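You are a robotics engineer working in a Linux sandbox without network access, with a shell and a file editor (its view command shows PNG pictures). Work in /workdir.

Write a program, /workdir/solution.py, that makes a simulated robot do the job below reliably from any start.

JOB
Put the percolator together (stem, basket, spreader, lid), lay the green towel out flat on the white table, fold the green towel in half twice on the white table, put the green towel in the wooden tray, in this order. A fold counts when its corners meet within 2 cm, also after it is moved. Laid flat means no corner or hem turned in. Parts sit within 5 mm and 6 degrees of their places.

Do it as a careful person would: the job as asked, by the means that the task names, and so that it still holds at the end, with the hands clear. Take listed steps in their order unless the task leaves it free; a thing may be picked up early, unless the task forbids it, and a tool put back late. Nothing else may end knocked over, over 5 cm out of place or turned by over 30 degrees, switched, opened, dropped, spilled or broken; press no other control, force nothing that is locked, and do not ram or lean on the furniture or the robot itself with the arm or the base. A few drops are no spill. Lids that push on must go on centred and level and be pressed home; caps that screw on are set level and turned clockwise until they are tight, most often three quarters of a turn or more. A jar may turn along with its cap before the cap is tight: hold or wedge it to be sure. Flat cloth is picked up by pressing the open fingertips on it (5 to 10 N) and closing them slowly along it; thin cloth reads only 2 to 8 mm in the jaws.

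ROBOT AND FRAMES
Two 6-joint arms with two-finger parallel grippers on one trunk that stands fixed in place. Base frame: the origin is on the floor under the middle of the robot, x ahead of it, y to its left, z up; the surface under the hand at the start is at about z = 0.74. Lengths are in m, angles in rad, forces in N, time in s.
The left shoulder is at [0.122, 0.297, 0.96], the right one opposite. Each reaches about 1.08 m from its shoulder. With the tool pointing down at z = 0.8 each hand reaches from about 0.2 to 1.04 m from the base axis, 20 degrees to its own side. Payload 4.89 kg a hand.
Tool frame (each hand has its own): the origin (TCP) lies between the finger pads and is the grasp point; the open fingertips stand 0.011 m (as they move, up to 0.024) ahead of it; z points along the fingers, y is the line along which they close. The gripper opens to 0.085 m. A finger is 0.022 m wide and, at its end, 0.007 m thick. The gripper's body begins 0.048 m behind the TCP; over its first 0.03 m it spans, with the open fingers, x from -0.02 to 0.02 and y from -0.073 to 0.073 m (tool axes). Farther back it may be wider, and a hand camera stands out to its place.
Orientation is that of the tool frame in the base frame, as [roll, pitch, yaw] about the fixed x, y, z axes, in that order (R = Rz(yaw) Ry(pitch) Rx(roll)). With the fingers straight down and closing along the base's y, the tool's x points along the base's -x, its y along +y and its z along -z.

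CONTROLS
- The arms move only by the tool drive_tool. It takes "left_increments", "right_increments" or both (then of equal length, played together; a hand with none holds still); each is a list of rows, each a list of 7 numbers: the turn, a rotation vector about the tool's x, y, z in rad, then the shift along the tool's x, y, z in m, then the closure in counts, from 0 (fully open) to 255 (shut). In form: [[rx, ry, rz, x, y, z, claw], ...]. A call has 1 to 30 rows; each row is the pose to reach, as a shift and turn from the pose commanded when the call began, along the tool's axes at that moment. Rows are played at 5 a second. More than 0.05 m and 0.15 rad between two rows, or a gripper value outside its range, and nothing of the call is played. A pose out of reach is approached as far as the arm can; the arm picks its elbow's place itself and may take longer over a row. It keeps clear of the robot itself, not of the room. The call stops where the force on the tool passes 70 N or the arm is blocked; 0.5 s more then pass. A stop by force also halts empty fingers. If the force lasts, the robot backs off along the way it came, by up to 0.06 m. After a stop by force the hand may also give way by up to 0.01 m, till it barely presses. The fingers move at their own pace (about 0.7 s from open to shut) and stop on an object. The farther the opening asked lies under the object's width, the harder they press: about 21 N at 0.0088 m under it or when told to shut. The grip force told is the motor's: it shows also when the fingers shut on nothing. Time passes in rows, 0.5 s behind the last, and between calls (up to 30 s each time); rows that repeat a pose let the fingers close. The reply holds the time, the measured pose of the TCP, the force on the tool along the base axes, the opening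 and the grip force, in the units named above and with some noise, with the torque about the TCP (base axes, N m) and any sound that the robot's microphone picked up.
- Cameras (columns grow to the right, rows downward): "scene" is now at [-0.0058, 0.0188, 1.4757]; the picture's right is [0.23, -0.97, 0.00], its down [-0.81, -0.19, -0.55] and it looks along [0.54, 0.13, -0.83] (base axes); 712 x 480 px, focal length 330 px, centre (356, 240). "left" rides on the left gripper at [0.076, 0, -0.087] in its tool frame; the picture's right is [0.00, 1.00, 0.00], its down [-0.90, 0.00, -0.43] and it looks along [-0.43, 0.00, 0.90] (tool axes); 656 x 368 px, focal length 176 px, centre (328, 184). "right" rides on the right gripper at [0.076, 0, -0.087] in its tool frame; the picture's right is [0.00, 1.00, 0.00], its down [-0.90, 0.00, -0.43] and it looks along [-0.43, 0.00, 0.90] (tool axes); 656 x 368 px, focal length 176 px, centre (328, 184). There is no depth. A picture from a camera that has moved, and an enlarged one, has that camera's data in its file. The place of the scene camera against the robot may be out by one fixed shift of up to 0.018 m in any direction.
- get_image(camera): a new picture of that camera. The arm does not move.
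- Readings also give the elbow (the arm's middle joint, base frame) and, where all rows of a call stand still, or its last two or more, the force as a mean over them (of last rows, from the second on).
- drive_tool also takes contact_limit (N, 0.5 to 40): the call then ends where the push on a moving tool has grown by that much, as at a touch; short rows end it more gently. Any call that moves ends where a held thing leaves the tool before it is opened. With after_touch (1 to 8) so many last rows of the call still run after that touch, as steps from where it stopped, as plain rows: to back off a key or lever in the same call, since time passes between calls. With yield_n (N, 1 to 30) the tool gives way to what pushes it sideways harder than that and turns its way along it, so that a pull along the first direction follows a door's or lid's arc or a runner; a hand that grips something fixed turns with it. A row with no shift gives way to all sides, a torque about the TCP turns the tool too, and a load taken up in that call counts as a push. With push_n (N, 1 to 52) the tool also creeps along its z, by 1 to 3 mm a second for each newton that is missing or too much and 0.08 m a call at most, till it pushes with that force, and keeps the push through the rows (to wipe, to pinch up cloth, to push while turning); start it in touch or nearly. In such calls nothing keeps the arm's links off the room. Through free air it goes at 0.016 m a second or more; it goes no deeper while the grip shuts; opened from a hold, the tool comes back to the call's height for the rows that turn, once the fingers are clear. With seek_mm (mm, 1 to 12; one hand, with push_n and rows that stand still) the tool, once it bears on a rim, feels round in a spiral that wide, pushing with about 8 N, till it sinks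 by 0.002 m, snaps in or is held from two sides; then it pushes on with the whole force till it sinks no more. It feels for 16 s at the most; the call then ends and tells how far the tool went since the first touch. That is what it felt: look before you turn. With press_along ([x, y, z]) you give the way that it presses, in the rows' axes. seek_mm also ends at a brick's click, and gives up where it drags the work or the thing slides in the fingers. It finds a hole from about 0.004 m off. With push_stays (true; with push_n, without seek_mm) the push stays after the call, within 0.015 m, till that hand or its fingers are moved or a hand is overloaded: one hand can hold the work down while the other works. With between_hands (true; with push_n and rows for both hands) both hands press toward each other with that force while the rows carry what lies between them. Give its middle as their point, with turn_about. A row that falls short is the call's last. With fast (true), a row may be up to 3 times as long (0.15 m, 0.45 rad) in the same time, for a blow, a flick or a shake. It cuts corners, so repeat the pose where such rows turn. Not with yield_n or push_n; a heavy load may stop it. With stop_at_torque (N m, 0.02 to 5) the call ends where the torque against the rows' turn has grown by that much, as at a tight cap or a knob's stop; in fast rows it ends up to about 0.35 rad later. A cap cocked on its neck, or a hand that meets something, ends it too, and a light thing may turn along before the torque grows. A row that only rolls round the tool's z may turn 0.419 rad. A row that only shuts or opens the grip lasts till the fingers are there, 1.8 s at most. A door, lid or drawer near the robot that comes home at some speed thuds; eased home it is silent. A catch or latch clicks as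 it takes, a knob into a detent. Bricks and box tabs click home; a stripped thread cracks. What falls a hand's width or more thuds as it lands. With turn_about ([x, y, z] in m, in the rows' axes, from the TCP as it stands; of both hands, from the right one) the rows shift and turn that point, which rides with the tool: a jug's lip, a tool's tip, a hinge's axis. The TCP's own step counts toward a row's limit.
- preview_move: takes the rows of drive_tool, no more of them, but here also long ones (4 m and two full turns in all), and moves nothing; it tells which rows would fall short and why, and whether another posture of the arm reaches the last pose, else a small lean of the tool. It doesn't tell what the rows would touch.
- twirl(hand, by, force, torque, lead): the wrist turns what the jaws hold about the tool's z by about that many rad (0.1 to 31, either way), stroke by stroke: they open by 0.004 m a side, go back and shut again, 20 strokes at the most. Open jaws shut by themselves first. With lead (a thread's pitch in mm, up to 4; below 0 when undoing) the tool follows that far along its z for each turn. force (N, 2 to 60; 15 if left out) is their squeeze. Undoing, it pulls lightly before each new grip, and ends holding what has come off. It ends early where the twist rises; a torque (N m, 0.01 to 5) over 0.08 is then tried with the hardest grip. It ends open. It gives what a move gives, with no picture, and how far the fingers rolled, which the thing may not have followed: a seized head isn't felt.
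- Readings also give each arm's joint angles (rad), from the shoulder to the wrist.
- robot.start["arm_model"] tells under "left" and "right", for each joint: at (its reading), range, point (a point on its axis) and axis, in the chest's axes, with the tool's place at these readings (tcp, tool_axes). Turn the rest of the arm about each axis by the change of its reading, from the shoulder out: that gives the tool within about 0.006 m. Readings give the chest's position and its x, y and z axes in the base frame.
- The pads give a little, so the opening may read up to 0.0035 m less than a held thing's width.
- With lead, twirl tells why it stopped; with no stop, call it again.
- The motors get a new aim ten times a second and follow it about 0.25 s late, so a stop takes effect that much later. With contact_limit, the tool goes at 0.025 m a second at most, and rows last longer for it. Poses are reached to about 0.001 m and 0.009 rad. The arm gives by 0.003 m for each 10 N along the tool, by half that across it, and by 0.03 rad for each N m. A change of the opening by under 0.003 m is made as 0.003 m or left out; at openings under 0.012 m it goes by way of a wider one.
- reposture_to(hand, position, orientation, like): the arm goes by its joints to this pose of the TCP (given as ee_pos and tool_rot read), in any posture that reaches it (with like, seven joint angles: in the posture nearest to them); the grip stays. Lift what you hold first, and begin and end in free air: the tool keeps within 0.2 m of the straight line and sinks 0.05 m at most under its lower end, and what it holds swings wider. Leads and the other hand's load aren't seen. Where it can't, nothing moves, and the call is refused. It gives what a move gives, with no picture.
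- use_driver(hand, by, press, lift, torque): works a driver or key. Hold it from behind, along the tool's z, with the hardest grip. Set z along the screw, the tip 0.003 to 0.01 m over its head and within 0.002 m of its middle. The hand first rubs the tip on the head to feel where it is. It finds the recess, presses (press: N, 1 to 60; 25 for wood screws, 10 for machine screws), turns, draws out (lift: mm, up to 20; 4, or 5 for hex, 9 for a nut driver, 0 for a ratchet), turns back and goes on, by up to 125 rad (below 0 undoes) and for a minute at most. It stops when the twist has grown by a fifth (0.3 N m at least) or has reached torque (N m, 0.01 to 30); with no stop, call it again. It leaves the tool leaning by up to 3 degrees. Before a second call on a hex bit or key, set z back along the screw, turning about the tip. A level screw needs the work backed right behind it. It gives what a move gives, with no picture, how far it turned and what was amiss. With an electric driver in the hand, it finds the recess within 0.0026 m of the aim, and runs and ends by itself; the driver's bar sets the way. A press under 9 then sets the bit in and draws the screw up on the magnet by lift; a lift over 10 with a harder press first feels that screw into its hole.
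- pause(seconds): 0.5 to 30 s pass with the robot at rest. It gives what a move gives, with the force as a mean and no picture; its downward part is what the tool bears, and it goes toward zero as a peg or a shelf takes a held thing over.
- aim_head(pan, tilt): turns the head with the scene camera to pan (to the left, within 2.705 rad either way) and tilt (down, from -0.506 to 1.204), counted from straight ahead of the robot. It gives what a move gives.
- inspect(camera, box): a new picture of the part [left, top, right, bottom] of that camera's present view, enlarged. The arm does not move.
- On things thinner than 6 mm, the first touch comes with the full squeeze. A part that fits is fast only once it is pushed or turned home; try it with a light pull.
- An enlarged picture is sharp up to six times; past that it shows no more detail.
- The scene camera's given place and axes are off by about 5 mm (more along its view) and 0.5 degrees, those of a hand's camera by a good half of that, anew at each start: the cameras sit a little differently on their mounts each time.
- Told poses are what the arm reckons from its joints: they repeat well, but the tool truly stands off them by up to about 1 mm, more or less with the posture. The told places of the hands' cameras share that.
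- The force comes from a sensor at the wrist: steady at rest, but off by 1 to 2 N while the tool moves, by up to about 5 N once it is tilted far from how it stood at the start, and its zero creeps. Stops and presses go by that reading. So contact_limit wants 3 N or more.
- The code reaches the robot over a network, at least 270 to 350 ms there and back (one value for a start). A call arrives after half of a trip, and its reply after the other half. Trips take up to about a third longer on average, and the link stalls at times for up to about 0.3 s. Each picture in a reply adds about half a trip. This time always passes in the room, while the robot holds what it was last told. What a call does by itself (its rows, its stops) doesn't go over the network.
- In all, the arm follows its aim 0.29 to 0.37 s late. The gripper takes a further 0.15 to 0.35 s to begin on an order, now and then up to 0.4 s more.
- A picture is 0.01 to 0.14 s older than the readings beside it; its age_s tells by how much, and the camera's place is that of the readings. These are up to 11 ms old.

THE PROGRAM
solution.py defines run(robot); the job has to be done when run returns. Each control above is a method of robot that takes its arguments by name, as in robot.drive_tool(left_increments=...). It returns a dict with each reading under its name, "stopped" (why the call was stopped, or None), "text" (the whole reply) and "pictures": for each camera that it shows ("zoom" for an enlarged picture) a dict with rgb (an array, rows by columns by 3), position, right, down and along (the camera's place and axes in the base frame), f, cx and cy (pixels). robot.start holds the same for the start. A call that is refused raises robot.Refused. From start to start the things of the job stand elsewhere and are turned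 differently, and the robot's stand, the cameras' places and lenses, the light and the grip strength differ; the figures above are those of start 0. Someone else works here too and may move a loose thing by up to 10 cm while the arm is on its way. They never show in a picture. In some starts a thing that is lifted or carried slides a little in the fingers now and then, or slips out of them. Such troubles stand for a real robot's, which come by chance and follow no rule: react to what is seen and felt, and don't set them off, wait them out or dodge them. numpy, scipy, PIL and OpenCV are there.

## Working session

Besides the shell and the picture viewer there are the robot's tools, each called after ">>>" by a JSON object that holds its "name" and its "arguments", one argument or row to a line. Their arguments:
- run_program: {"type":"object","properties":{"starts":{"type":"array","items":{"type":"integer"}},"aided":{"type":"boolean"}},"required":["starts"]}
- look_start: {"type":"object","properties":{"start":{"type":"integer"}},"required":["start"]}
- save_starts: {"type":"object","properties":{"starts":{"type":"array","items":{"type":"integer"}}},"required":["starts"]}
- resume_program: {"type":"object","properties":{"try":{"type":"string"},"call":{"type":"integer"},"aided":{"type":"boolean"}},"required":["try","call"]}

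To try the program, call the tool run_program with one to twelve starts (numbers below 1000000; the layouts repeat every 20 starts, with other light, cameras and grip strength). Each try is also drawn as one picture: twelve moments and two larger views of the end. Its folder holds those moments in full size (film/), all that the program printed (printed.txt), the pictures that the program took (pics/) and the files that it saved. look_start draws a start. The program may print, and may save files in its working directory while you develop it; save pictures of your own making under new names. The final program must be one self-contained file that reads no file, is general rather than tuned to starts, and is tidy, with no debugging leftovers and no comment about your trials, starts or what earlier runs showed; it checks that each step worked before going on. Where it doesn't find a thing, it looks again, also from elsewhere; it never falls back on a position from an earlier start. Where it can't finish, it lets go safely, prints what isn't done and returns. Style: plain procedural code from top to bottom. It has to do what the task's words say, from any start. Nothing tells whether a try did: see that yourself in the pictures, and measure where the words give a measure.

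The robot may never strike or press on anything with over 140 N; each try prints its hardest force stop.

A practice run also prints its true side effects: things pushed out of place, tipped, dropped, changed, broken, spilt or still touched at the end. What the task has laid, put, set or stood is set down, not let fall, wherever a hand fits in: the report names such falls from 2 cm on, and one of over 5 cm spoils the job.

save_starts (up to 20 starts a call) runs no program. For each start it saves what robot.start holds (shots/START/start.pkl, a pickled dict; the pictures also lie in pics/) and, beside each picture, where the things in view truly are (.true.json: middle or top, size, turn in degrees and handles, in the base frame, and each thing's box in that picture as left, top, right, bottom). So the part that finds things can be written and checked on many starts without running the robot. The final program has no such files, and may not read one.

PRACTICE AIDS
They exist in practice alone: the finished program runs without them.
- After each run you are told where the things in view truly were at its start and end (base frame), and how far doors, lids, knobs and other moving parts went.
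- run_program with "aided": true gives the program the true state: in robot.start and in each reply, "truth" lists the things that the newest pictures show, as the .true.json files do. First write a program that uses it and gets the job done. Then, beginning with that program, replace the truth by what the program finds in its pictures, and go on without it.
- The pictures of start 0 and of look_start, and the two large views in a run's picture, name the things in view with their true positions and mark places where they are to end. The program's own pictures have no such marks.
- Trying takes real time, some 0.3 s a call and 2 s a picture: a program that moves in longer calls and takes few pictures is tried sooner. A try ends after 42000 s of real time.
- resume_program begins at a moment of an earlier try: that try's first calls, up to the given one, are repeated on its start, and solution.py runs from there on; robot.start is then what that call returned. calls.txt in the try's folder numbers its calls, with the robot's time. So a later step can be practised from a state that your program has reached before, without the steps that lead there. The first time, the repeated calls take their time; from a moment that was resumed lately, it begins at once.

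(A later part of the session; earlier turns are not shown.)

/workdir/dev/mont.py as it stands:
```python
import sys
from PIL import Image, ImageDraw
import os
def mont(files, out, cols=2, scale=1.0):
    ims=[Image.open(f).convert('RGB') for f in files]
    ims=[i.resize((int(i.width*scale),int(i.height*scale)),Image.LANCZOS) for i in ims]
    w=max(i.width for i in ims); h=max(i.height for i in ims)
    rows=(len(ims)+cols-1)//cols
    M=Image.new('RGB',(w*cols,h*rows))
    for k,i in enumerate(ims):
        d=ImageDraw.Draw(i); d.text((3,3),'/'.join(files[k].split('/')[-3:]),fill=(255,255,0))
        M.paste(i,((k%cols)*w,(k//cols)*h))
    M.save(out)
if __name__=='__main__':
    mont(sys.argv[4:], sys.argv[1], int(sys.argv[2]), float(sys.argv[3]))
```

```bash
cd /workdir; cat src/e_cloth_moves.py; cat src/g_fold.py; cat src/z_run.py
```

```text
# ---------------------------------------------------------------- handling cloth
# A hold tells how the cloth is carried: 'way' is the bearing along which it would be laid down, with the cloth
# trailing behind; 'hands' gives each hand's distance to the left of that line, and its yaw counted from it.

SHUT = fingertips(0)


def pointing(xy, height, yaw, lean):
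    """The pose with the shut fingertips this high over a point."""
    q = pose(xy, TABLE + height, yaw, lean)
    return shifted(q, -SHUT * axes(q)[:, 2])


def reaching(hand, xy, height, yaw, most=1.3):
    """The pose with the shut fingertips this high over a point, leaning no more than the arm needs."""
    outward, best = unit(xy - np.array([0.06, 0.42 * SIDE[hand]])), (-9, None)
    for lean in np.arange(0, most + 0.01, 0.13):
        q = pointing(xy, height, yaw, lean * outward * (1 if apart(xy, [0.06, 0.42 * SIDE[hand]]) > 0.45 else -1))
        best = max(best, (room(hand, q), q), key=lambda b: b[0])
        if best[0] >= 0.025:
            break
    return best[1]


def tip(hand):
    return here(hand)[:3] + SHUT * axes(here(hand))[:, 2]


def holding(hold, middle, height, way, most=1.3, back=0.0):
    """The hands' poses in a hold. The fingers point back along the cloth by this angle, or else lean as the arms need."""
    places = {h: (middle + beside * perp(heading(way)), height, way + yaw) for h, (beside, yaw) in hold['hands'].items()}
    return {h: pointing(*place, -back * heading(way)) if back else reaching(h, *place, most) for h, place in places.items()}


def present_hold(hands, way):
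    middle = np.mean([tip(h)[:2] for h in hands], 0)
    return {'way': way, 'middle': middle, 'hands': {h: ((tip(h)[:2] - middle) @ perp(heading(way)), here(h)[3] - way) for h in hands}}


def reverse(hold):
    return dict(hold, way=hold['way'] + np.pi, hands={h: (-beside, yaw - np.pi) for h, (beside, yaw) in hold['hands'].items()})


def lay_profile(length, last):
    """Distances still to go and heights, for laying down cloth that hangs this long: it brushes the table, and is then paid out."""
    rest = (length - 0.047 - last) / 0.88
    steps = [(rest + 0.14, length + 0.02), (rest + 0.12, length), (rest + 0.06, length - 0.017), (rest, length - 0.047)]
    return steps + [(rest * t, last + 0.88 * rest * t) for t in (0.67, 0.33, 0)]


def plan_lay(holds, length, width, wish, last, back):
    """The best of these holds, with the way and the end point for laying cloth on the bare table, and the poses that do it.
    wish gives a further cost for the laid cloth's middle and way."""
    profile, options = lay_profile(length, last), []
    ends = np.mgrid[0.3:0.95:0.025, -0.5:0.6:0.02].reshape(2, -1).T
    along, across = [t.reshape(-1, 1) for t in np.mgrid[0:1:9j, -0.5:0.5:7j]]
    for way in np.arange(24) * np.pi / 12:
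        u = heading(way)
        sheet = across * width * perp(u)
        clear = clear_of_things(ends[:, None] + sheet + (0.035 - along * (length + 0.035)) * u).min(1)
        swept = ends[:, None] + sheet - along * profile[0][0] * u
        off = np.minimum(np.linalg.norm(swept - S['pot'][:2], axis=2) - 0.1, inset(S['table'], swept) - 0.01).min(1)
        cost = 30 * np.maximum(0, 0.025 - clear) + 30 * np.maximum(0, -off) + 2 * np.maximum(0, -clear_of_things(swept).min(1)) + wish(ends - length / 2 * u, way)
        for hold in holds:
            turn = wrap(way - hold['way'])
            options += [(cost[k] + 0.03 * abs(turn), hold, hold['way'] + turn, ends[k]) for k in np.argsort(cost)[:60:4]]
    best = (np.inf,)
    for cost, hold, way, end in sorted(options, key=lambda o: o[0]):
        if cost >= best[0]:
            break
        start, keys = end - profile[0][0] * heading(way), []
        steps = [(end - s * heading(way), height, way, 1.3 if s else 0.27, back) for s, height in profile]
        steps[:0] = [(hold['middle'] + t * (start - hold['middle']), profile[0][1], hold['way'] + t * (way - hold['way']), 1.3, back * t) for t in (0.2, 0.4, 0.6, 0.8)]
        for step in steps[::-1]:
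            keys.insert(0, holding(hold, *step))
            cost += 30 * max(0, 0.02 - margin(keys[0])) + (0.02 if keys[1:] else 0.5) * max(np.hypot(*q[4:]) for q in keys[0].values())
            if cost >= best[0]:
                break
        else:
            best = (cost, keys, end, way)
    return best


def bring(goals, width=0.085):
    """Takes empty hands to their poses, together or one after the other, whichever keeps them clear. True if they arrived."""
    def worst(legs):
        now, least = dict(S['asked']), 0.015
        for leg in legs:
            least = min(least, *(margin({**now, **{h: now[h] + t * (q - now[h]) for h, q in leg.items()}}) for t in np.arange(1, 8) / 8))
            now.update(leg)
        return least
    low = {h: at_height(here(h), TABLE + 0.12) for h in goals if here(h)[2] < TABLE + 0.12}
    if low:
        move(low)
    high, rest = [{h: at_height(q, max(q[2], 1.0)) for h, q in poses.items()} for poses in (goals, {h: here(h) for h in goals})]
    aside, routes = {h: parking(h) for h in goals}, [[goals], [rest, high, goals]]
    for steps in ([high, high], [aside, high, high], [aside, aside, high, high]):
        routes += [[rest] + [{h: step[h]} for h, step in zip(2 * order, steps) if h in goals] + [goals] for order in (HANDS, HANDS[::-1])]
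    route = next((legs for legs in routes if worst(legs) >= 0.015), None) or max(routes, key=worst)
    now, keys = {h: here(h) for h in goals}, []
    for leg in route:
        keys.append(now := {**now, **leg})
    return worst(route) > -0.008 and follow(keys, width=width)


def pinch(goals, width, force, last=None):
    """Presses the open fingertips on the cloth and closes them slowly along it."""
    move({h: [at_height(q, TABLE + 0.07), at_height(q, TABLE + fingertips(width) + 0.005)] for h, q in goals.items()}, width=width, step=0.03)
    move({h: here(h) for h in goals}, hold=4, push_n=min(force, 8))
    for _ in range(4):
        if play({h: [(here(h), w) for w in (*np.arange(width, 0.019, -0.0065), 0.016)] for h in goals}, push_n=force):
            break
        width = min(opening(h) for h in goals)
    for _ in range(2):
        if move({h: here(h) for h in goals}, width=0.0, push_n=last or force):
            break
    dbg_pinched(goals)


def has_cloth(*hands):
    return all(opening(h) > 0.0012 for h in hands)


def open_out(ways, width, height=0.002):
    """Lets go just over the table, each hand giving way so that its pleat opens toward that side."""
    play({h: [(pose(tip(h)[:2] + 0.3 * w * way, TABLE + height + fingertips(w), here(h)[3]) if np.hypot(*here(h)[4:]) < 0.02 else
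               shifted(here(h), [*(0.3 * w * way), TABLE + height + 0.002 + fingertips(w) - SHUT - tip(h)[2]]), w) for w in np.linspace(0, width, 6)] for h, way in ways.items()})
    move({h: shifted(here(h), 0.08 * UP) for h in ways})


def jaws_over(q, width):
    """For a leaning hand, the pose with the jaws this wide that keeps the lower fingertip where it is with them shut."""
    _, y, z = axes(q).T
    return shifted(q, width / 2 * y * np.sign(y[2]) + (SHUT - fingertips(width)) * z)


def slip_off(hands, way):
    """Opens leaning hands, and draws their lower fingers out from under the cloth."""
    play({h: [(jaws_over(here(h), w), w) for w in (0, 0.015, 0.03, 0.03)] for h in hands})
    move({h: [shifted(here(h), [*(s * heading(way)), z]) for s, z in ((0.035, 0.012), (0.05, 0.08))] for h in hands}, step=0.015)


def follow(keys, **options):
    return move({h: [key[h] for key in keys] for h in keys[0]}, **options)


def lay(holds, length, width, wish, last=0.008, back=0.0):
    """Lifts the held cloth till it hangs, carries it to a free place and lays it down. Gives the way it was laid, or None."""
    cost, keys, end, way = plan_lay(holds, length, width, wish, last, back)
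    dbg('  lay', cost, 'end', end, 'way', way, 'margin', min(margin(key) for key in keys))
    if follow(keys[:5], step=0.035, turn=0.1, hold=4) and has_cloth(*keys[0]):
        dbg_scene('hanging')
        if follow(keys[5:], step=0.025, turn=0.1, hold=1) and has_cloth(*keys[0]):
            dbg_scene('laid')
            return way
    return None


def let_lie():
    """Lets go of cloth that has been pinched but not lifted."""
    hands = [h for h in HANDS if tip(h)[2] < TABLE + 0.03]
    if hands:
        open_out({h: np.zeros(2) for h in hands}, 0.06, 0.004)


def put_down():
    """Lowers whatever the hands hold onto the table and lets go."""
    hands = [h for h in HANDS if S['width'][h] < 0.012]
    if hands:
        move({h: reaching(h, tip(h)[:2], 0.025 + 0.03 * (clear_of_things(tip(h)[:2]) < 0.03), here(h)[3]) for h in hands}, step=0.03)
        move({h: here(h) for h in hands}, width=0.05, hold=2)
        move({h: shifted(here(h), 0.1 * UP) for h in hands})


def stretch(hold):
    """Draws the two hands apart till the cloth between them is taut. Gives the hold as it then is."""
    def spread(span):
        return dict(hold, hands={h: (math.copysign(span / 2, beside), yaw) for h, (beside, yaw) in hold['hands'].items()})
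    span = apart(tip('left')[:2], tip('right')[:2])
    spots = [(S['middle'] + [dx, 0], hold['way'] + turn) for turn in np.radians(np.arange(-90, 91, 15)) for dx in (0, -0.05, 0.05)]

    def cost(middle, way):
        steps = [(span, hold['middle'] + t * (middle - hold['middle']), hold['way'] + t * (way - hold['way'])) for t in (0.5, 1)] + [(0.53, middle, way)]
        return abs(way - hold['way']) + apart(middle, S['middle']) + 100 * sum(max(0, 0.025 - margin(holding(spread(d), m, 0.2, w, 0.4))) for d, m, w in steps)
    middle, way = min(spots, key=lambda spot: cost(*spot))
    keys = [holding(hold, hold['middle'] + t * (middle - hold['middle']), height, hold['way'] + t * (way - hold['way']), 0.4) for t, height in ((0, 0.1), (0.5, 0.2), (1, 0.2))]
    follow(keys, step=0.03, turn=0.1, hold=2)
    dbg_scene('slack')
    taut = not move(holding(spread(0.55), middle, 0.2, way, 0.4), step=0.005, contact_limit=3)
    span = apart(tip('left')[:2], tip('right')[:2])
    dbg('  taut', taut, span, S['last']['left_force'], S['last']['right_force'], '%.4f %.4f' % (opening('left'), opening('right')))
    dbg_scene('taut')
    return dict(spread(span - 0.012), middle=middle, way=way), span


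def placed(point, stop):
    """Where a point, given in a rectangle's own axes, lies with the rectangle at [x, y, turn]."""
    return stop[:2] + np.asarray(point) @ np.array([heading(stop[2]), perp(heading(stop[2]))])


def between(stops):
    """A way through these stops, [x, y, turn] each, in short steps."""
    steps = [np.linspace(a, b, math.ceil(max(apart(a[:2], b[:2]) / 0.06, abs(a[2] - b[2]) / 0.16, 0.1)) + 1)[1:] for a, b in zip(stops, stops[1:])]
    return np.concatenate([stops[:1], *steps])


def slide(box, stops, keep_in=0.04):
    """Slides flat cloth through these stops under the fingertips of both hands. True if it got there."""
    path, options = between(np.array([[*box['at'], box['turn']], *stops])), []
    for middle in np.mgrid[-0.12:0.13:0.03, -0.09:0.1:0.03].reshape(2, -1).T:
        for half in (r * heading(a) for r in (0.08, 0.1, 0.13, 0.16) for a in np.arange(16) * np.pi / 8):
            if np.all(np.abs(middle) + np.abs(half) < box['size'] / 2 - keep_in):
                options += [(np.linalg.norm(middle) - np.linalg.norm(half) + 0.01 * abs(yaw), middle, half, yaw) for yaw in (0, -QUARTER)]
    best, level = (np.inf,), (path[:, 2].min() + path[:, 2].max()) / 2
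    for cost, middle, half, yaw in sorted(options, key=lambda o: o[0]):
        keys = [{h: pose(placed(middle + SIDE[h] * half, stop), TABLE + SHUT + 0.001, stop[2] - level + SIDE[h] * yaw) for h in HANDS} for stop in path]
        for key in keys[-1:] + keys[::3] + keys[1::3] + keys[2::3]:
            if cost < best[0]:
                cost += 30 * max(0, 0.015 - margin(key), *(0.03 - inset(S['table'], q[:2]) for q in key.values())) + 5 * max(0, 0.08 + key['right'][1] - key['left'][1])
        best = min(best, (cost, keys), key=lambda b: b[0])
    cost, keys = best
    dbg('  slide', cost, path[0], *stops, 'hands', *[keys[0][h][:4] for h in HANDS])
    if min(margin(key) for key in keys) < 0 or not bring({h: at_height(q, TABLE + 0.08) for h, q in keys[0].items()}, 0.0):
        return False
    move({h: shifted(q, 0.005 * UP) for h, q in keys[0].items()}, step=0.02)
    arrived = move({h: here(h) for h in HANDS}, hold=4, push_n=4)
    arrived = arrived and follow([{h: at_height(q, here(h)[2]) for h, q in key.items()} for key in keys[1:]], step=0.015, turn=0.08, hold=1, push_n=4)
    move({h: shifted(here(h), 0.06 * UP) for h in HANDS})
    return arrived


def shift(box, at, turn, keep_in=0.04):
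    """Slides flat cloth to a place and turn, turning it where it has room. Gives its rectangle, or None."""
    rim = np.concatenate([rectangle(box['size'])[0][::12, :2], box['size'] / 2 * [[1, 1], [1, -1], [-1, 1], [-1, -1]]])

    def cost(spot):
        swept = np.array([placed(rim, stop) for stop in between(np.array([[*box['at'], box['turn']], [*spot, box['turn']], [*spot, turn], [*at, turn]]))])
        return apart(spot, box['at']) + apart(spot, at) + 30 * np.maximum(0, 0.012 - clear_of_things(swept)).max(1).sum()
    spot = min((S['middle'] * [0, 1] + d for d in np.mgrid[0.5:0.79:0.02, -0.06:0.061:0.01].reshape(2, -1).T), key=cost)
    turns = np.linspace(box['turn'], turn, 2 + (abs(turn - box['turn']) > 1.9))
    for step in turns[1:]:
        if not slide(box, [[*spot, box['turn']], [*spot, step]] + [[*at, turn]] * int(step == turns[-1]), keep_in):
            return None
        box = dict(box, at=spot, turn=step)
    return dict(box, at=np.array(at))


# ---------------------------------------------------------------- folding the towel and putting it away
# For a fold both hands pinch the middle line and lift it, so that the two halves hang evenly, and lay them down together.

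FOLDS = ({'span': 0.225, 'pinches': ((0.045, 7), (0.06, 10)), 'thick': 0.0012, 'hang': 0.208, 'last': 0.008, 'back': 0.0, 'size': (SHORT, LONG / 2)},
         {'span': 0.16, 'pinches': ((0.052, 12), (0.06, 14)), 'thick': 0.0028, 'hang': 0.118, 'last': 0.016, 'back': 0.8, 'size': (LONG / 2, SHORT / 2)})


def find_pack(cloth):
    """The rectangle that folded cloth covers, longer side first, with the 'most' that it measures either way."""
    middle, sides, angle = cv2.minAreaRect(cloth['points'].astype(np.float32))
    turn = math.radians(angle) + QUARTER * (sides[0] < sides[1])
    local, corners = (cloth['points'] - middle) @ np.array([heading(turn), perp(heading(turn))]).T, []
    for signs in np.array([[-1, -1], [1, -1], [1, 1], [-1, 1]]):
        a, b = (local * signs).T
        corners.append(placed(signs * [a[b > b.max() - 0.06].max(), b[a > a.max() - 0.06].max()], np.array([*middle, turn])))
    sides = np.roll(corners, -1, 0) - corners
    lengths = np.linalg.norm(sides, axis=1).reshape(2, 2)
    dbg_pack(corners, lengths, cloth['spread'])
    return {'at': np.mean(corners, 0), 'turn': bearing(sides[1] - sides[3]) - QUARTER, 'size': lengths.mean(0), 'most': lengths.max(0)}


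def across_the_table(middles, way):
    return 0.5 * np.linalg.norm(middles - S['middle'], axis=1) + 0.5 * abs(math.cos(way)) + 0.1 * math.sin(way) + 0.1


def fold_hold(box, span):
    """The best hold on the line that halves this rectangle's longer side, its poses, and how well they can be reached."""
    options = []
    for way in wrap(box['turn'] + np.array([0, np.pi])):
        for yaws in ((-1, 1), (1, 1), (-1, -1)):
            hold = {'way': way, 'middle': box['at'], 'hands': {h: (SIDE[h] * span / 2, yaw * QUARTER) for h, yaw in zip(HANDS, yaws)}}
            poses = holding(hold, box['at'], 0.005, way, 0)
            options.append((fit_for(poses) - 0.1 * (yaws[0] == yaws[1]), way, poses))
    return max(options, key=lambda o: o[0])


def fold(cloth, box, how):
    """Folds the cloth in half. Gives the new map and rectangle, with the way that the fold's 'spine' faces, or None."""
    for _ in range(3):
        worth, way, poses = fold_hold(box, how['span'])
        dbg('FOLD', worth, way, box['at'])
        if worth < -0.25:
            shift(box, S['middle'], box['turn'] - wrap(2 * box['turn']) / 2, 0.03)
        elif take_hold(poses, cloth, how['pinches'], how['thick']):
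            break
        let_lie()
        cloth = look_at_towel()
        box = find_pack(cloth)
    else:
        return None
    hold = present_hold(HANDS, way)
    way = lay([hold, reverse(hold)], how['hang'], how['size'][0], across_the_table, how['last'], how['back'])
    dbg_pinched(HANDS)
    if way is None:
        return None
    if how['back']:
        slip_off(HANDS, way)
    else:
        open_out({h: heading(way) for h in HANDS}, 0.03)
    cloth = look_at_towel(how['last'] / 2)
    pack = dict(find_pack(cloth), spine=way)
    return (cloth, pack) if is_folded(cloth, pack, how['size']) else None


def is_folded(cloth, pack, size):
    """Whether the layers lie on each other: then they cover a rectangle of this size, and no more."""
    return np.all(pack['most'] < np.add(size, [0.012, 0.009])) and np.all(pack['size'] > np.subtract(size, 0.03)) and cloth['spread'] * LONG * SHORT > 0.8 * np.prod(pack['size'])


def look_at_tray():
    """Finds the tray anew, and gives the dye map of what lies in and round it."""
    for z in (1.06, 1.2):
        park('left')
        bring({'right': camera_over('right', S['tray']['at'] - [0.03, 0], z, 0, room_beside)})
        pic = picture('right', np.append(S['tray']['at'], TABLE), z - 0.82)
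        maps = mosaic([pic], S['tray']['at'], (0.7, 0.7), 0.003, TRAY_RIM)
        tray = find_rectangle(maps, TRAY_SIZE, S['tray']['turn'] + np.radians(np.arange(-30, 31, 2)), maps['tint'] < -0.1)
        dbg('  tray', tray['score'], tray['at'] - S['tray']['at'], tray['turn'] - S['tray']['turn'])
        if tray['score'] > 0.4:
            S['tray'] = tray
            return dye_map([pic], TABLE + 0.012)
    raise Unfinished('the tray was not found again')


def carry_to_tray(cloth, pack):
    """Takes the folded towel by its spine and draws it over the tray's long rim. True if it was laid down in there."""
    way = pack['turn'] + math.copysign(QUARTER, math.sin(pack['spine'] - pack['turn']))
    lead, inward = pack['size'][1] / 2 - 0.018, wrap(2 * S['tray']['turn']) / 2 - QUARTER
    way, entry = inward + wrap(way - inward), S['tray']['at'] - 0.28 * heading(inward)
    ways = np.interp(np.arange(7), [0, 5], [way, inward])
    steps = [(pack['at'] + t * (entry - pack['at']) + lead * heading(w), min(0.03, 0.006 + 0.15 * t), w) for t, w in zip((0, 0.1, 0.2, 0.35, 0.5, 0.7, 1), ways)]
    steps += [(S['tray']['at'] - s * heading(inward), height, inward) for s, height in ((0.16, 0.06), (0.1, 0.066), (0.05, 0.058), (0.0, 0.04), (-0.058, 0.032))]
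    paths = [[pointing(xy, height, w + yaw, -0.8 * heading(w)) for xy, height, w in steps] for yaw in (QUARTER, -QUARTER, 3 * QUARTER)]
    keys = max(paths, key=lambda path: min(0.02, *(room('right', q) for q in path)))
    dbg('CARRY', way, inward, min(room_beside('right', q) for q in keys))
    closing = [(shifted(jaws_over(keys[0], w), 0.7 * w * heading(way)), w) for w in (0.05, 0.04, 0.03, 0.022, 0.015, 0, 0)]
    before = closing[0][0]
    if not bring({'right': shifted(before, 0.09 * UP)}) or not still_there('right', cloth, steps[0][0]):
        return False
    move({'right': shifted(before, 0.01 * UP)}, width=0.05, step=0.03)
    move({'right': shifted(before, -0.004 * UP)}, step=0.002, contact_limit=3)
    dbg('  touched', here('right')[2] - before[2], S['last']['right_force'])
    play({'right': [(shifted(q, (here('right')[2] - before[2] + 0.001) * UP), w) for q, w in closing]})
    dbg('  jaws %.4f' % opening('right'), S['last']['right_force'])
    dbg_snap('right', 'shut')
    arrived = has_cloth('right') and move({'right': keys[1:7]}, step=0.03, turn=0.1) and has_cloth('right')
    dbg_scene('turned')
    arrived = arrived and move({'right': keys[7:]}, step=0.025) and has_cloth('right')
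    dbg_snap('right', 'in')
    slip_off(['right'], bearing(-here('right')[4:]))
    return arrived


def put_away(cloth, pack):
    """Puts the folded towel in the tray. True once it is seen to lie in there, still folded."""
    look_at_tray()
    for _ in range(3):
        if carry_to_tray(cloth, pack):
            cloth = look_at_tray()
            if len(cloth['points']) < 500:
                return False
            return inset(S['tray'], cloth['points']).min() > 0.005 and is_folded(cloth, find_pack(cloth), FOLDS[1]['size'])
        cloth = look_at_towel(FOLDS[1]['last'] / 2)
        pack = dict(pack, **find_pack(cloth))
        if not is_folded(cloth, pack, FOLDS[1]['size']):
            break
        park('left')
    return False
def run(robot):
    begin(robot)
    survey()
    park('right')
    assemble()
```

```bash
cd /workdir; cat dev/r3.py; cat dev/debug.py; cat dev/build.py; cat dev/l.sh; cat dev/flog.sh
```

```text
def run(robot):
    restore(robot)
    slide({'at': np.array([0.551, 0.041]), 'turn': 0.0, 'size': np.array([0.297, 0.224])}, [[0.62, 0.041, 0.0]], 0.03)
    picture('left', np.append(S['middle'], TABLE), 0.1)
    C = true_corners()[:, :2]
    dbg_towel('start')
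    near, far = C[2:].mean(0), C[:2].mean(0)
    u = unit(far - near); v = perp(u); way = bearing(u)
    inside, deep, lean, w = 0.013, 0.02, 0.82, 0.03
    b0 = near + inside * u - (0.223 - 0.018) * v
    qb = pointing(b0, 0.006, way + np.pi, 0.8 * v)
    closing = [(shifted(jaws_over(qb, x), -0.7 * x * v), x) for x in (0.036, 0.029, 0.022, 0.015, 0, 0)]
    before = closing[0][0]
    def qa(s, into, z=0.0075):
        return pointing(near - s * v + into * u, z, way - QUARTER, lean * u)
    bring({'left': jaws_over(qa(0.15, -0.03, 0.05), w), 'right': shifted(before, 0.05 * UP)}, 0.036)
    move({'right': shifted(before, 0.008 * UP)}, step=0.03)
    move({'right': shifted(before, -0.004 * UP)}, step=0.002, contact_limit=3)
    play({'right': [(shifted(q, (here('right')[2] - before[2] + 0.001) * UP), x) for q, x in closing], 'left': [(here('left'), w)]})
    move({'right': shifted(here('right'), [*(0.055 * v), 0.09]), 'left': jaws_over(qa(0.155, -0.025), w)}, step=0.02)
    snap('left', tip('left'), 0.06, 'before')
    move({'left': jaws_over(qa(0.155, deep), w)}, step=0.012)
    dbg('margin', margin({h: here(h) for h in HANDS}))
    snap('left', tip('left'), 0.06, 'in')
    for s, ahead, z in ((0.11, 0.025, 0.06), (0.06, 0.005, 0.03), (0.025, 0.005, 0.025)):
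        move({'left': jaws_over(qa(s, deep), w), 'right': pointing(b0 + ahead * v, z, way + np.pi, 0.8 * v)}, step=0.012)
        snap('left', tip('left'), 0.06, 'at')
    play({'left': [(jaws_over(qa(0.025, deep), x), x) for x in (0.022, 0.015, 0, 0)]})
    dbg_pinched(HANDS)
    snap('left', tip('left'), 0.06, 'shut')
    starts = {h: tip(h)[:2] for h in HANDS}
    ends = {'left': far - 0.016 * u - 0.025 * v, 'right': far - inside * u - 0.205 * v}
    top = {'left': 0.147 - 0.02, 'right': 0.147 - inside}
    def key(t, k, z=0):
        return {'left': pointing(starts['left'] + t * (ends['left'] - starts['left']), k * top['left'] + z, way - QUARTER, (lean - 1.2 * t) * u),
                'right': pointing(starts['right'] + t * (ends['right'] - starts['right']), k * top['right'] + z, way + np.pi * (1 - t), 0.8 * v)}
    keys = [key(0.2, 0.5), key(0.42, 0.94), key(0.5, 1), key(0.85, 0.3, 0.015), key(1, 0, 0.015)]
    dbg([margin(k) for k in keys])
    follow(keys[:3], step=0.02)
    dbg_scene('top')
    follow(keys[3:], step=0.02, hold=1)
    snap('left', tip('left'), 0.06, 'down')
    slip_off(['left'], way)
    snap('left', np.append(far, TABLE), 0.06, 'off')
    slip_off(['right'], bearing(-v))
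    dbg_scene('end')

import pickle, time, traceback
np.set_printoptions(precision=4, suppress=True, linewidth=200, legacy='1.25')
_T0 = time.time()
NAMES = {'pot': 'percolator pot', 'stem': 'pump stem', 'basket': 'coffee basket', 'spreader': 'spreader disc', 'lid': 'percolator lid'}
def _fmt(a):
    if isinstance(a, (float, np.floating)): return '%.3f' % a
    if isinstance(a, (tuple, list)): return '(' + ' '.join(_fmt(x) for x in a) + ')'
    return str(a)
def dbg(*a):
    with open('log.txt', 'a') as f:
        f.write('%3d %4.0f ' % (S.get('calls', 0), S['last'].get('clock', 0)) + ' '.join(_fmt(x) for x in a) + '\n')
def truth():
    return S.get('truth', {})
def dbg_picture(pic):
    S['n'] = S.get('n', 0) + 1
    pickle.dump({'pic': pic, 'truth': truth(), 'asked': dict(S['asked']), 'call': S.get('calls', 0), 'S': {k: S[k] for k in ('table', 'board', 'tray', 'mount', 'pot') if k in S}}, open('shot%03d.pkl' % S['n'], 'wb'))
def dbg_part(tag, name, place, share):
    t = truth().get(NAMES[name])
    e = ''
    if t:
        e = 'err %s tilt %.1f/%d' % (np.round(1000 * (point_on(place, PARTS[name]['top'] / 2) - t['centre'] + ([0.0105, 0, 0] if name == 'pot' else 0)), 1), math.degrees(math.atan(np.hypot(*place[3:5]))), t['tilt'])
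    dbg(tag, name, '#%d' % S['n'], place[:5], share, e)
def dbg_furniture():
    S.setdefault('furn', {}).update({k: v for k, v in truth().items() if k in FURN.values()})
    dbg('furniture', *[(k, S[k]['score'], S[k]['at'], S[k]['turn'], 'err', np.round(1000 * (S[k]['at'] - S['furn'][n].get('top', S['furn'][n].get('centre'))[:2])) if n in S['furn'] else '?') for k, n in FURN.items()])
def dbg_scene(tag):
    if not S.get('peek', True): return
    r = S['robot'].inspect(camera='scene', box=[200, 40, 620, 323])
    S['k'] = S.get('k', 0) + 1
    cv2.imwrite('peek%02d_%s.png' % (S['k'], tag), r['pictures']['zoom']['rgb'][..., ::-1])
    dbg_towel('    peek%02d %s' % (S['k'], tag))
def dbg_towel(tag):
    t = truth().get('green towel')
    if t:
        C = np.array(t['own_corners'])
        dbg(tag, str(np.round(C * 1000).astype(int).tolist()).replace(' ', ''), 'open', t['lies_open'], 'top', t['top_z'], 'd01,02,03,12,13,23', [int(1000 * apart(C[i], C[j])) for i in range(4) for j in range(i + 1, 4)])
def dbg_corners(cloth, corners):
    t = truth().get('green towel')
    C = np.array(t['own_corners'])[:, :2] if t else np.zeros((1, 2))
    dbg('  corners #%d' % S['n'], *['%.2f k%d c%d:%d' % (c['score'], c.get('kind', 9), np.linalg.norm(C - c['at'], axis=1).argmin(), 1000 * np.linalg.norm(C - c['at'], axis=1).min()) for c in corners[:6]])
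    dbg_towel('    truth')
def dbg_sheet(rim, tips, hems, short):
    t = truth().get('green towel')
    C = np.array(t['own_corners']) if t else np.zeros((4, 3))
    d = np.linalg.norm(rim[:, :1] - C[None, :, :2], axis=2)
    dbg('  sheet', ' '.join('c%d:%2d z%2d b%.2f h%.2f s%2d |' % (d[i].argmin(), 1000 * d[i].min(), 1000 * C[d[i].argmin(), 2] - 740, tips[i, 0], hems[i].max(), 1000 * short[i]) for i in range(4)), t and t['lies_open'], t and t['top_z'])
def dbg_pack(corners, lengths, spread):
    dbg('  pack #%d' % S['n'], np.round(lengths.T.ravel() * 1000), 'fill', spread * LONG * SHORT / np.prod(lengths.mean(0)))
    dbg_towel('    truth')
def dbg_snap(hand, tag):
    snap(hand, tip(hand), 0.09, tag)
def dbg_pinched(hands):
    dbg('  pinched', *[(h, here(h)[:4], '%.4f' % opening(h), '%.0f' % S['last'][h + '_grip_force']) for h in hands])
    if S.get('more'):
        picture('left', tip('left'), 0.05); dbg_towel('   ')
FURN = {'table': 'white table', 'board': 'draining board', 'tray': 'linen tray'}
class _Spy:
    def __init__(self, robot):
        self._r = robot; self.start = robot.start; self.Refused = robot.Refused
    def __getattr__(self, k):
        f = getattr(self._r, k)
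        def g(**kw):
            r = f(**kw)
            S['calls'] = S.get('calls', 0) + 1
            t = r.get('truth')
            if t and r.get('pictures'):
                S['truth'] = {o['name']: o for o in (t['things'] if isinstance(t, dict) else t)}
            return r
        return g
def _safe(f):
    def g(*a, **k):
        try: return f(*a, **k)
        except Exception: dbg('DBG FAILED', traceback.format_exc()[-200:])
    return g
for _k in [k for k in globals() if k.startswith('dbg_')]: globals()[_k] = _safe(globals()[_k])
_run = run
def run(robot):
    try:
        _run(_Spy(robot))
    except Exception:
        dbg(traceback.format_exc())
        print(traceback.format_exc()[-400:])
    dbg('real time %.0f' % (time.time() - _T0))
def restore(robot):
    S.update(robot=robot, lens={}, mount={h: np.zeros(6) for h in HANDS})
    S['last'] = robot.pause(seconds=0.5)
    S['asked'] = {h: measured(h) for h in HANDS}
    S['width'] = {h: opening(h) if opening(h) > 0.012 else 0.0 for h in HANDS}
    for h in HANDS:
        pic, q = robot.get_image(camera=h)['pictures'][h], measured(h)
        R = axes(q)
        S['lens'][h] = dict(pic, position=R.T @ (pic['position'] - q[:3]), **{k: R.T @ pic[k] for k in ('right', 'down', 'along')})
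    S.update(S0); S['assembled'] = True
    find_work_place()
def true_corners():
    return np.array(truth()['green towel']['own_corners'])
def snap(hand, at, radius, tag):
    p = picture(hand, np.asarray(at, float), radius)
    S['k'] = S.get('k', 0) + 1
    cv2.imwrite('peek%02d_%s.png' % (S['k'], tag), p['rgb'][..., ::-1])
    dbg_towel('    peek%02d %s' % (S['k'], tag))
"""build.py dev|final [run file] [shot file for S0]"""
import sys, glob, re, pickle
import numpy as np
files = sorted(glob.glob('/workdir/src/[a-y]_*.py')) + [sys.argv[2] if len(sys.argv) > 2 else '/workdir/src/z_run.py']
s = ''.join(open(f).read() for f in files)
if sys.argv[1] == 'dev':
    s += open('/workdir/dev/debug.py').read()
    if len(sys.argv) > 3:
        np.set_printoptions(legacy='1.25')
        s += '\nfrom numpy import array\nS0 = ' + repr(pickle.load(open(sys.argv[3], 'rb'))['S']) + '\n'
else:
    s = ''.join(l for l in s.splitlines(True) if not re.match(r'\s*dbg(_\w+)?\(', l))
compile(s, 'solution.py', 'exec')
open('/workdir/solution.py', 'w').write(s)
print(len(s.splitlines()), 'lines')
#!/bin/bash
# l.sh [cols scale]: log and peeks of the newest run
d=$(ls -d /workdir/runs/* | tail -1); echo $d
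sed 's/ d01,02,03,12,13,23//; s/^ *//; s/  */ /g' $d/log.txt | grep -v "${DROP:-still there}" | cut -c1-170
ls $d/peek* >/dev/null 2>&1 && python3 /workdir/dev/mont.py /workdir/tmp/a.png ${1:-3} ${2:-0.55} $d/peek*
#!/bin/bash
# flog.sh NNN 'starts' from-pattern [drop]
for s in $2; do echo "== $s"; sed -n "/$3/,\$p" /workdir/runs/$1_start$s/log.txt | grep -v "still there 0.9\|slack\|peek.. taut\|force on the tool changed\|^  File\|^    [~_a-z]\|${4:-XXXX}" | sed 's/ d01,02,03,12,13,23//; s/^ *//; s/  */ /g; s/; the commanded.*//; s/\(left\|right\) \[[^]]*\]/\1/g' | cut -c1-${W:-150}; done
```

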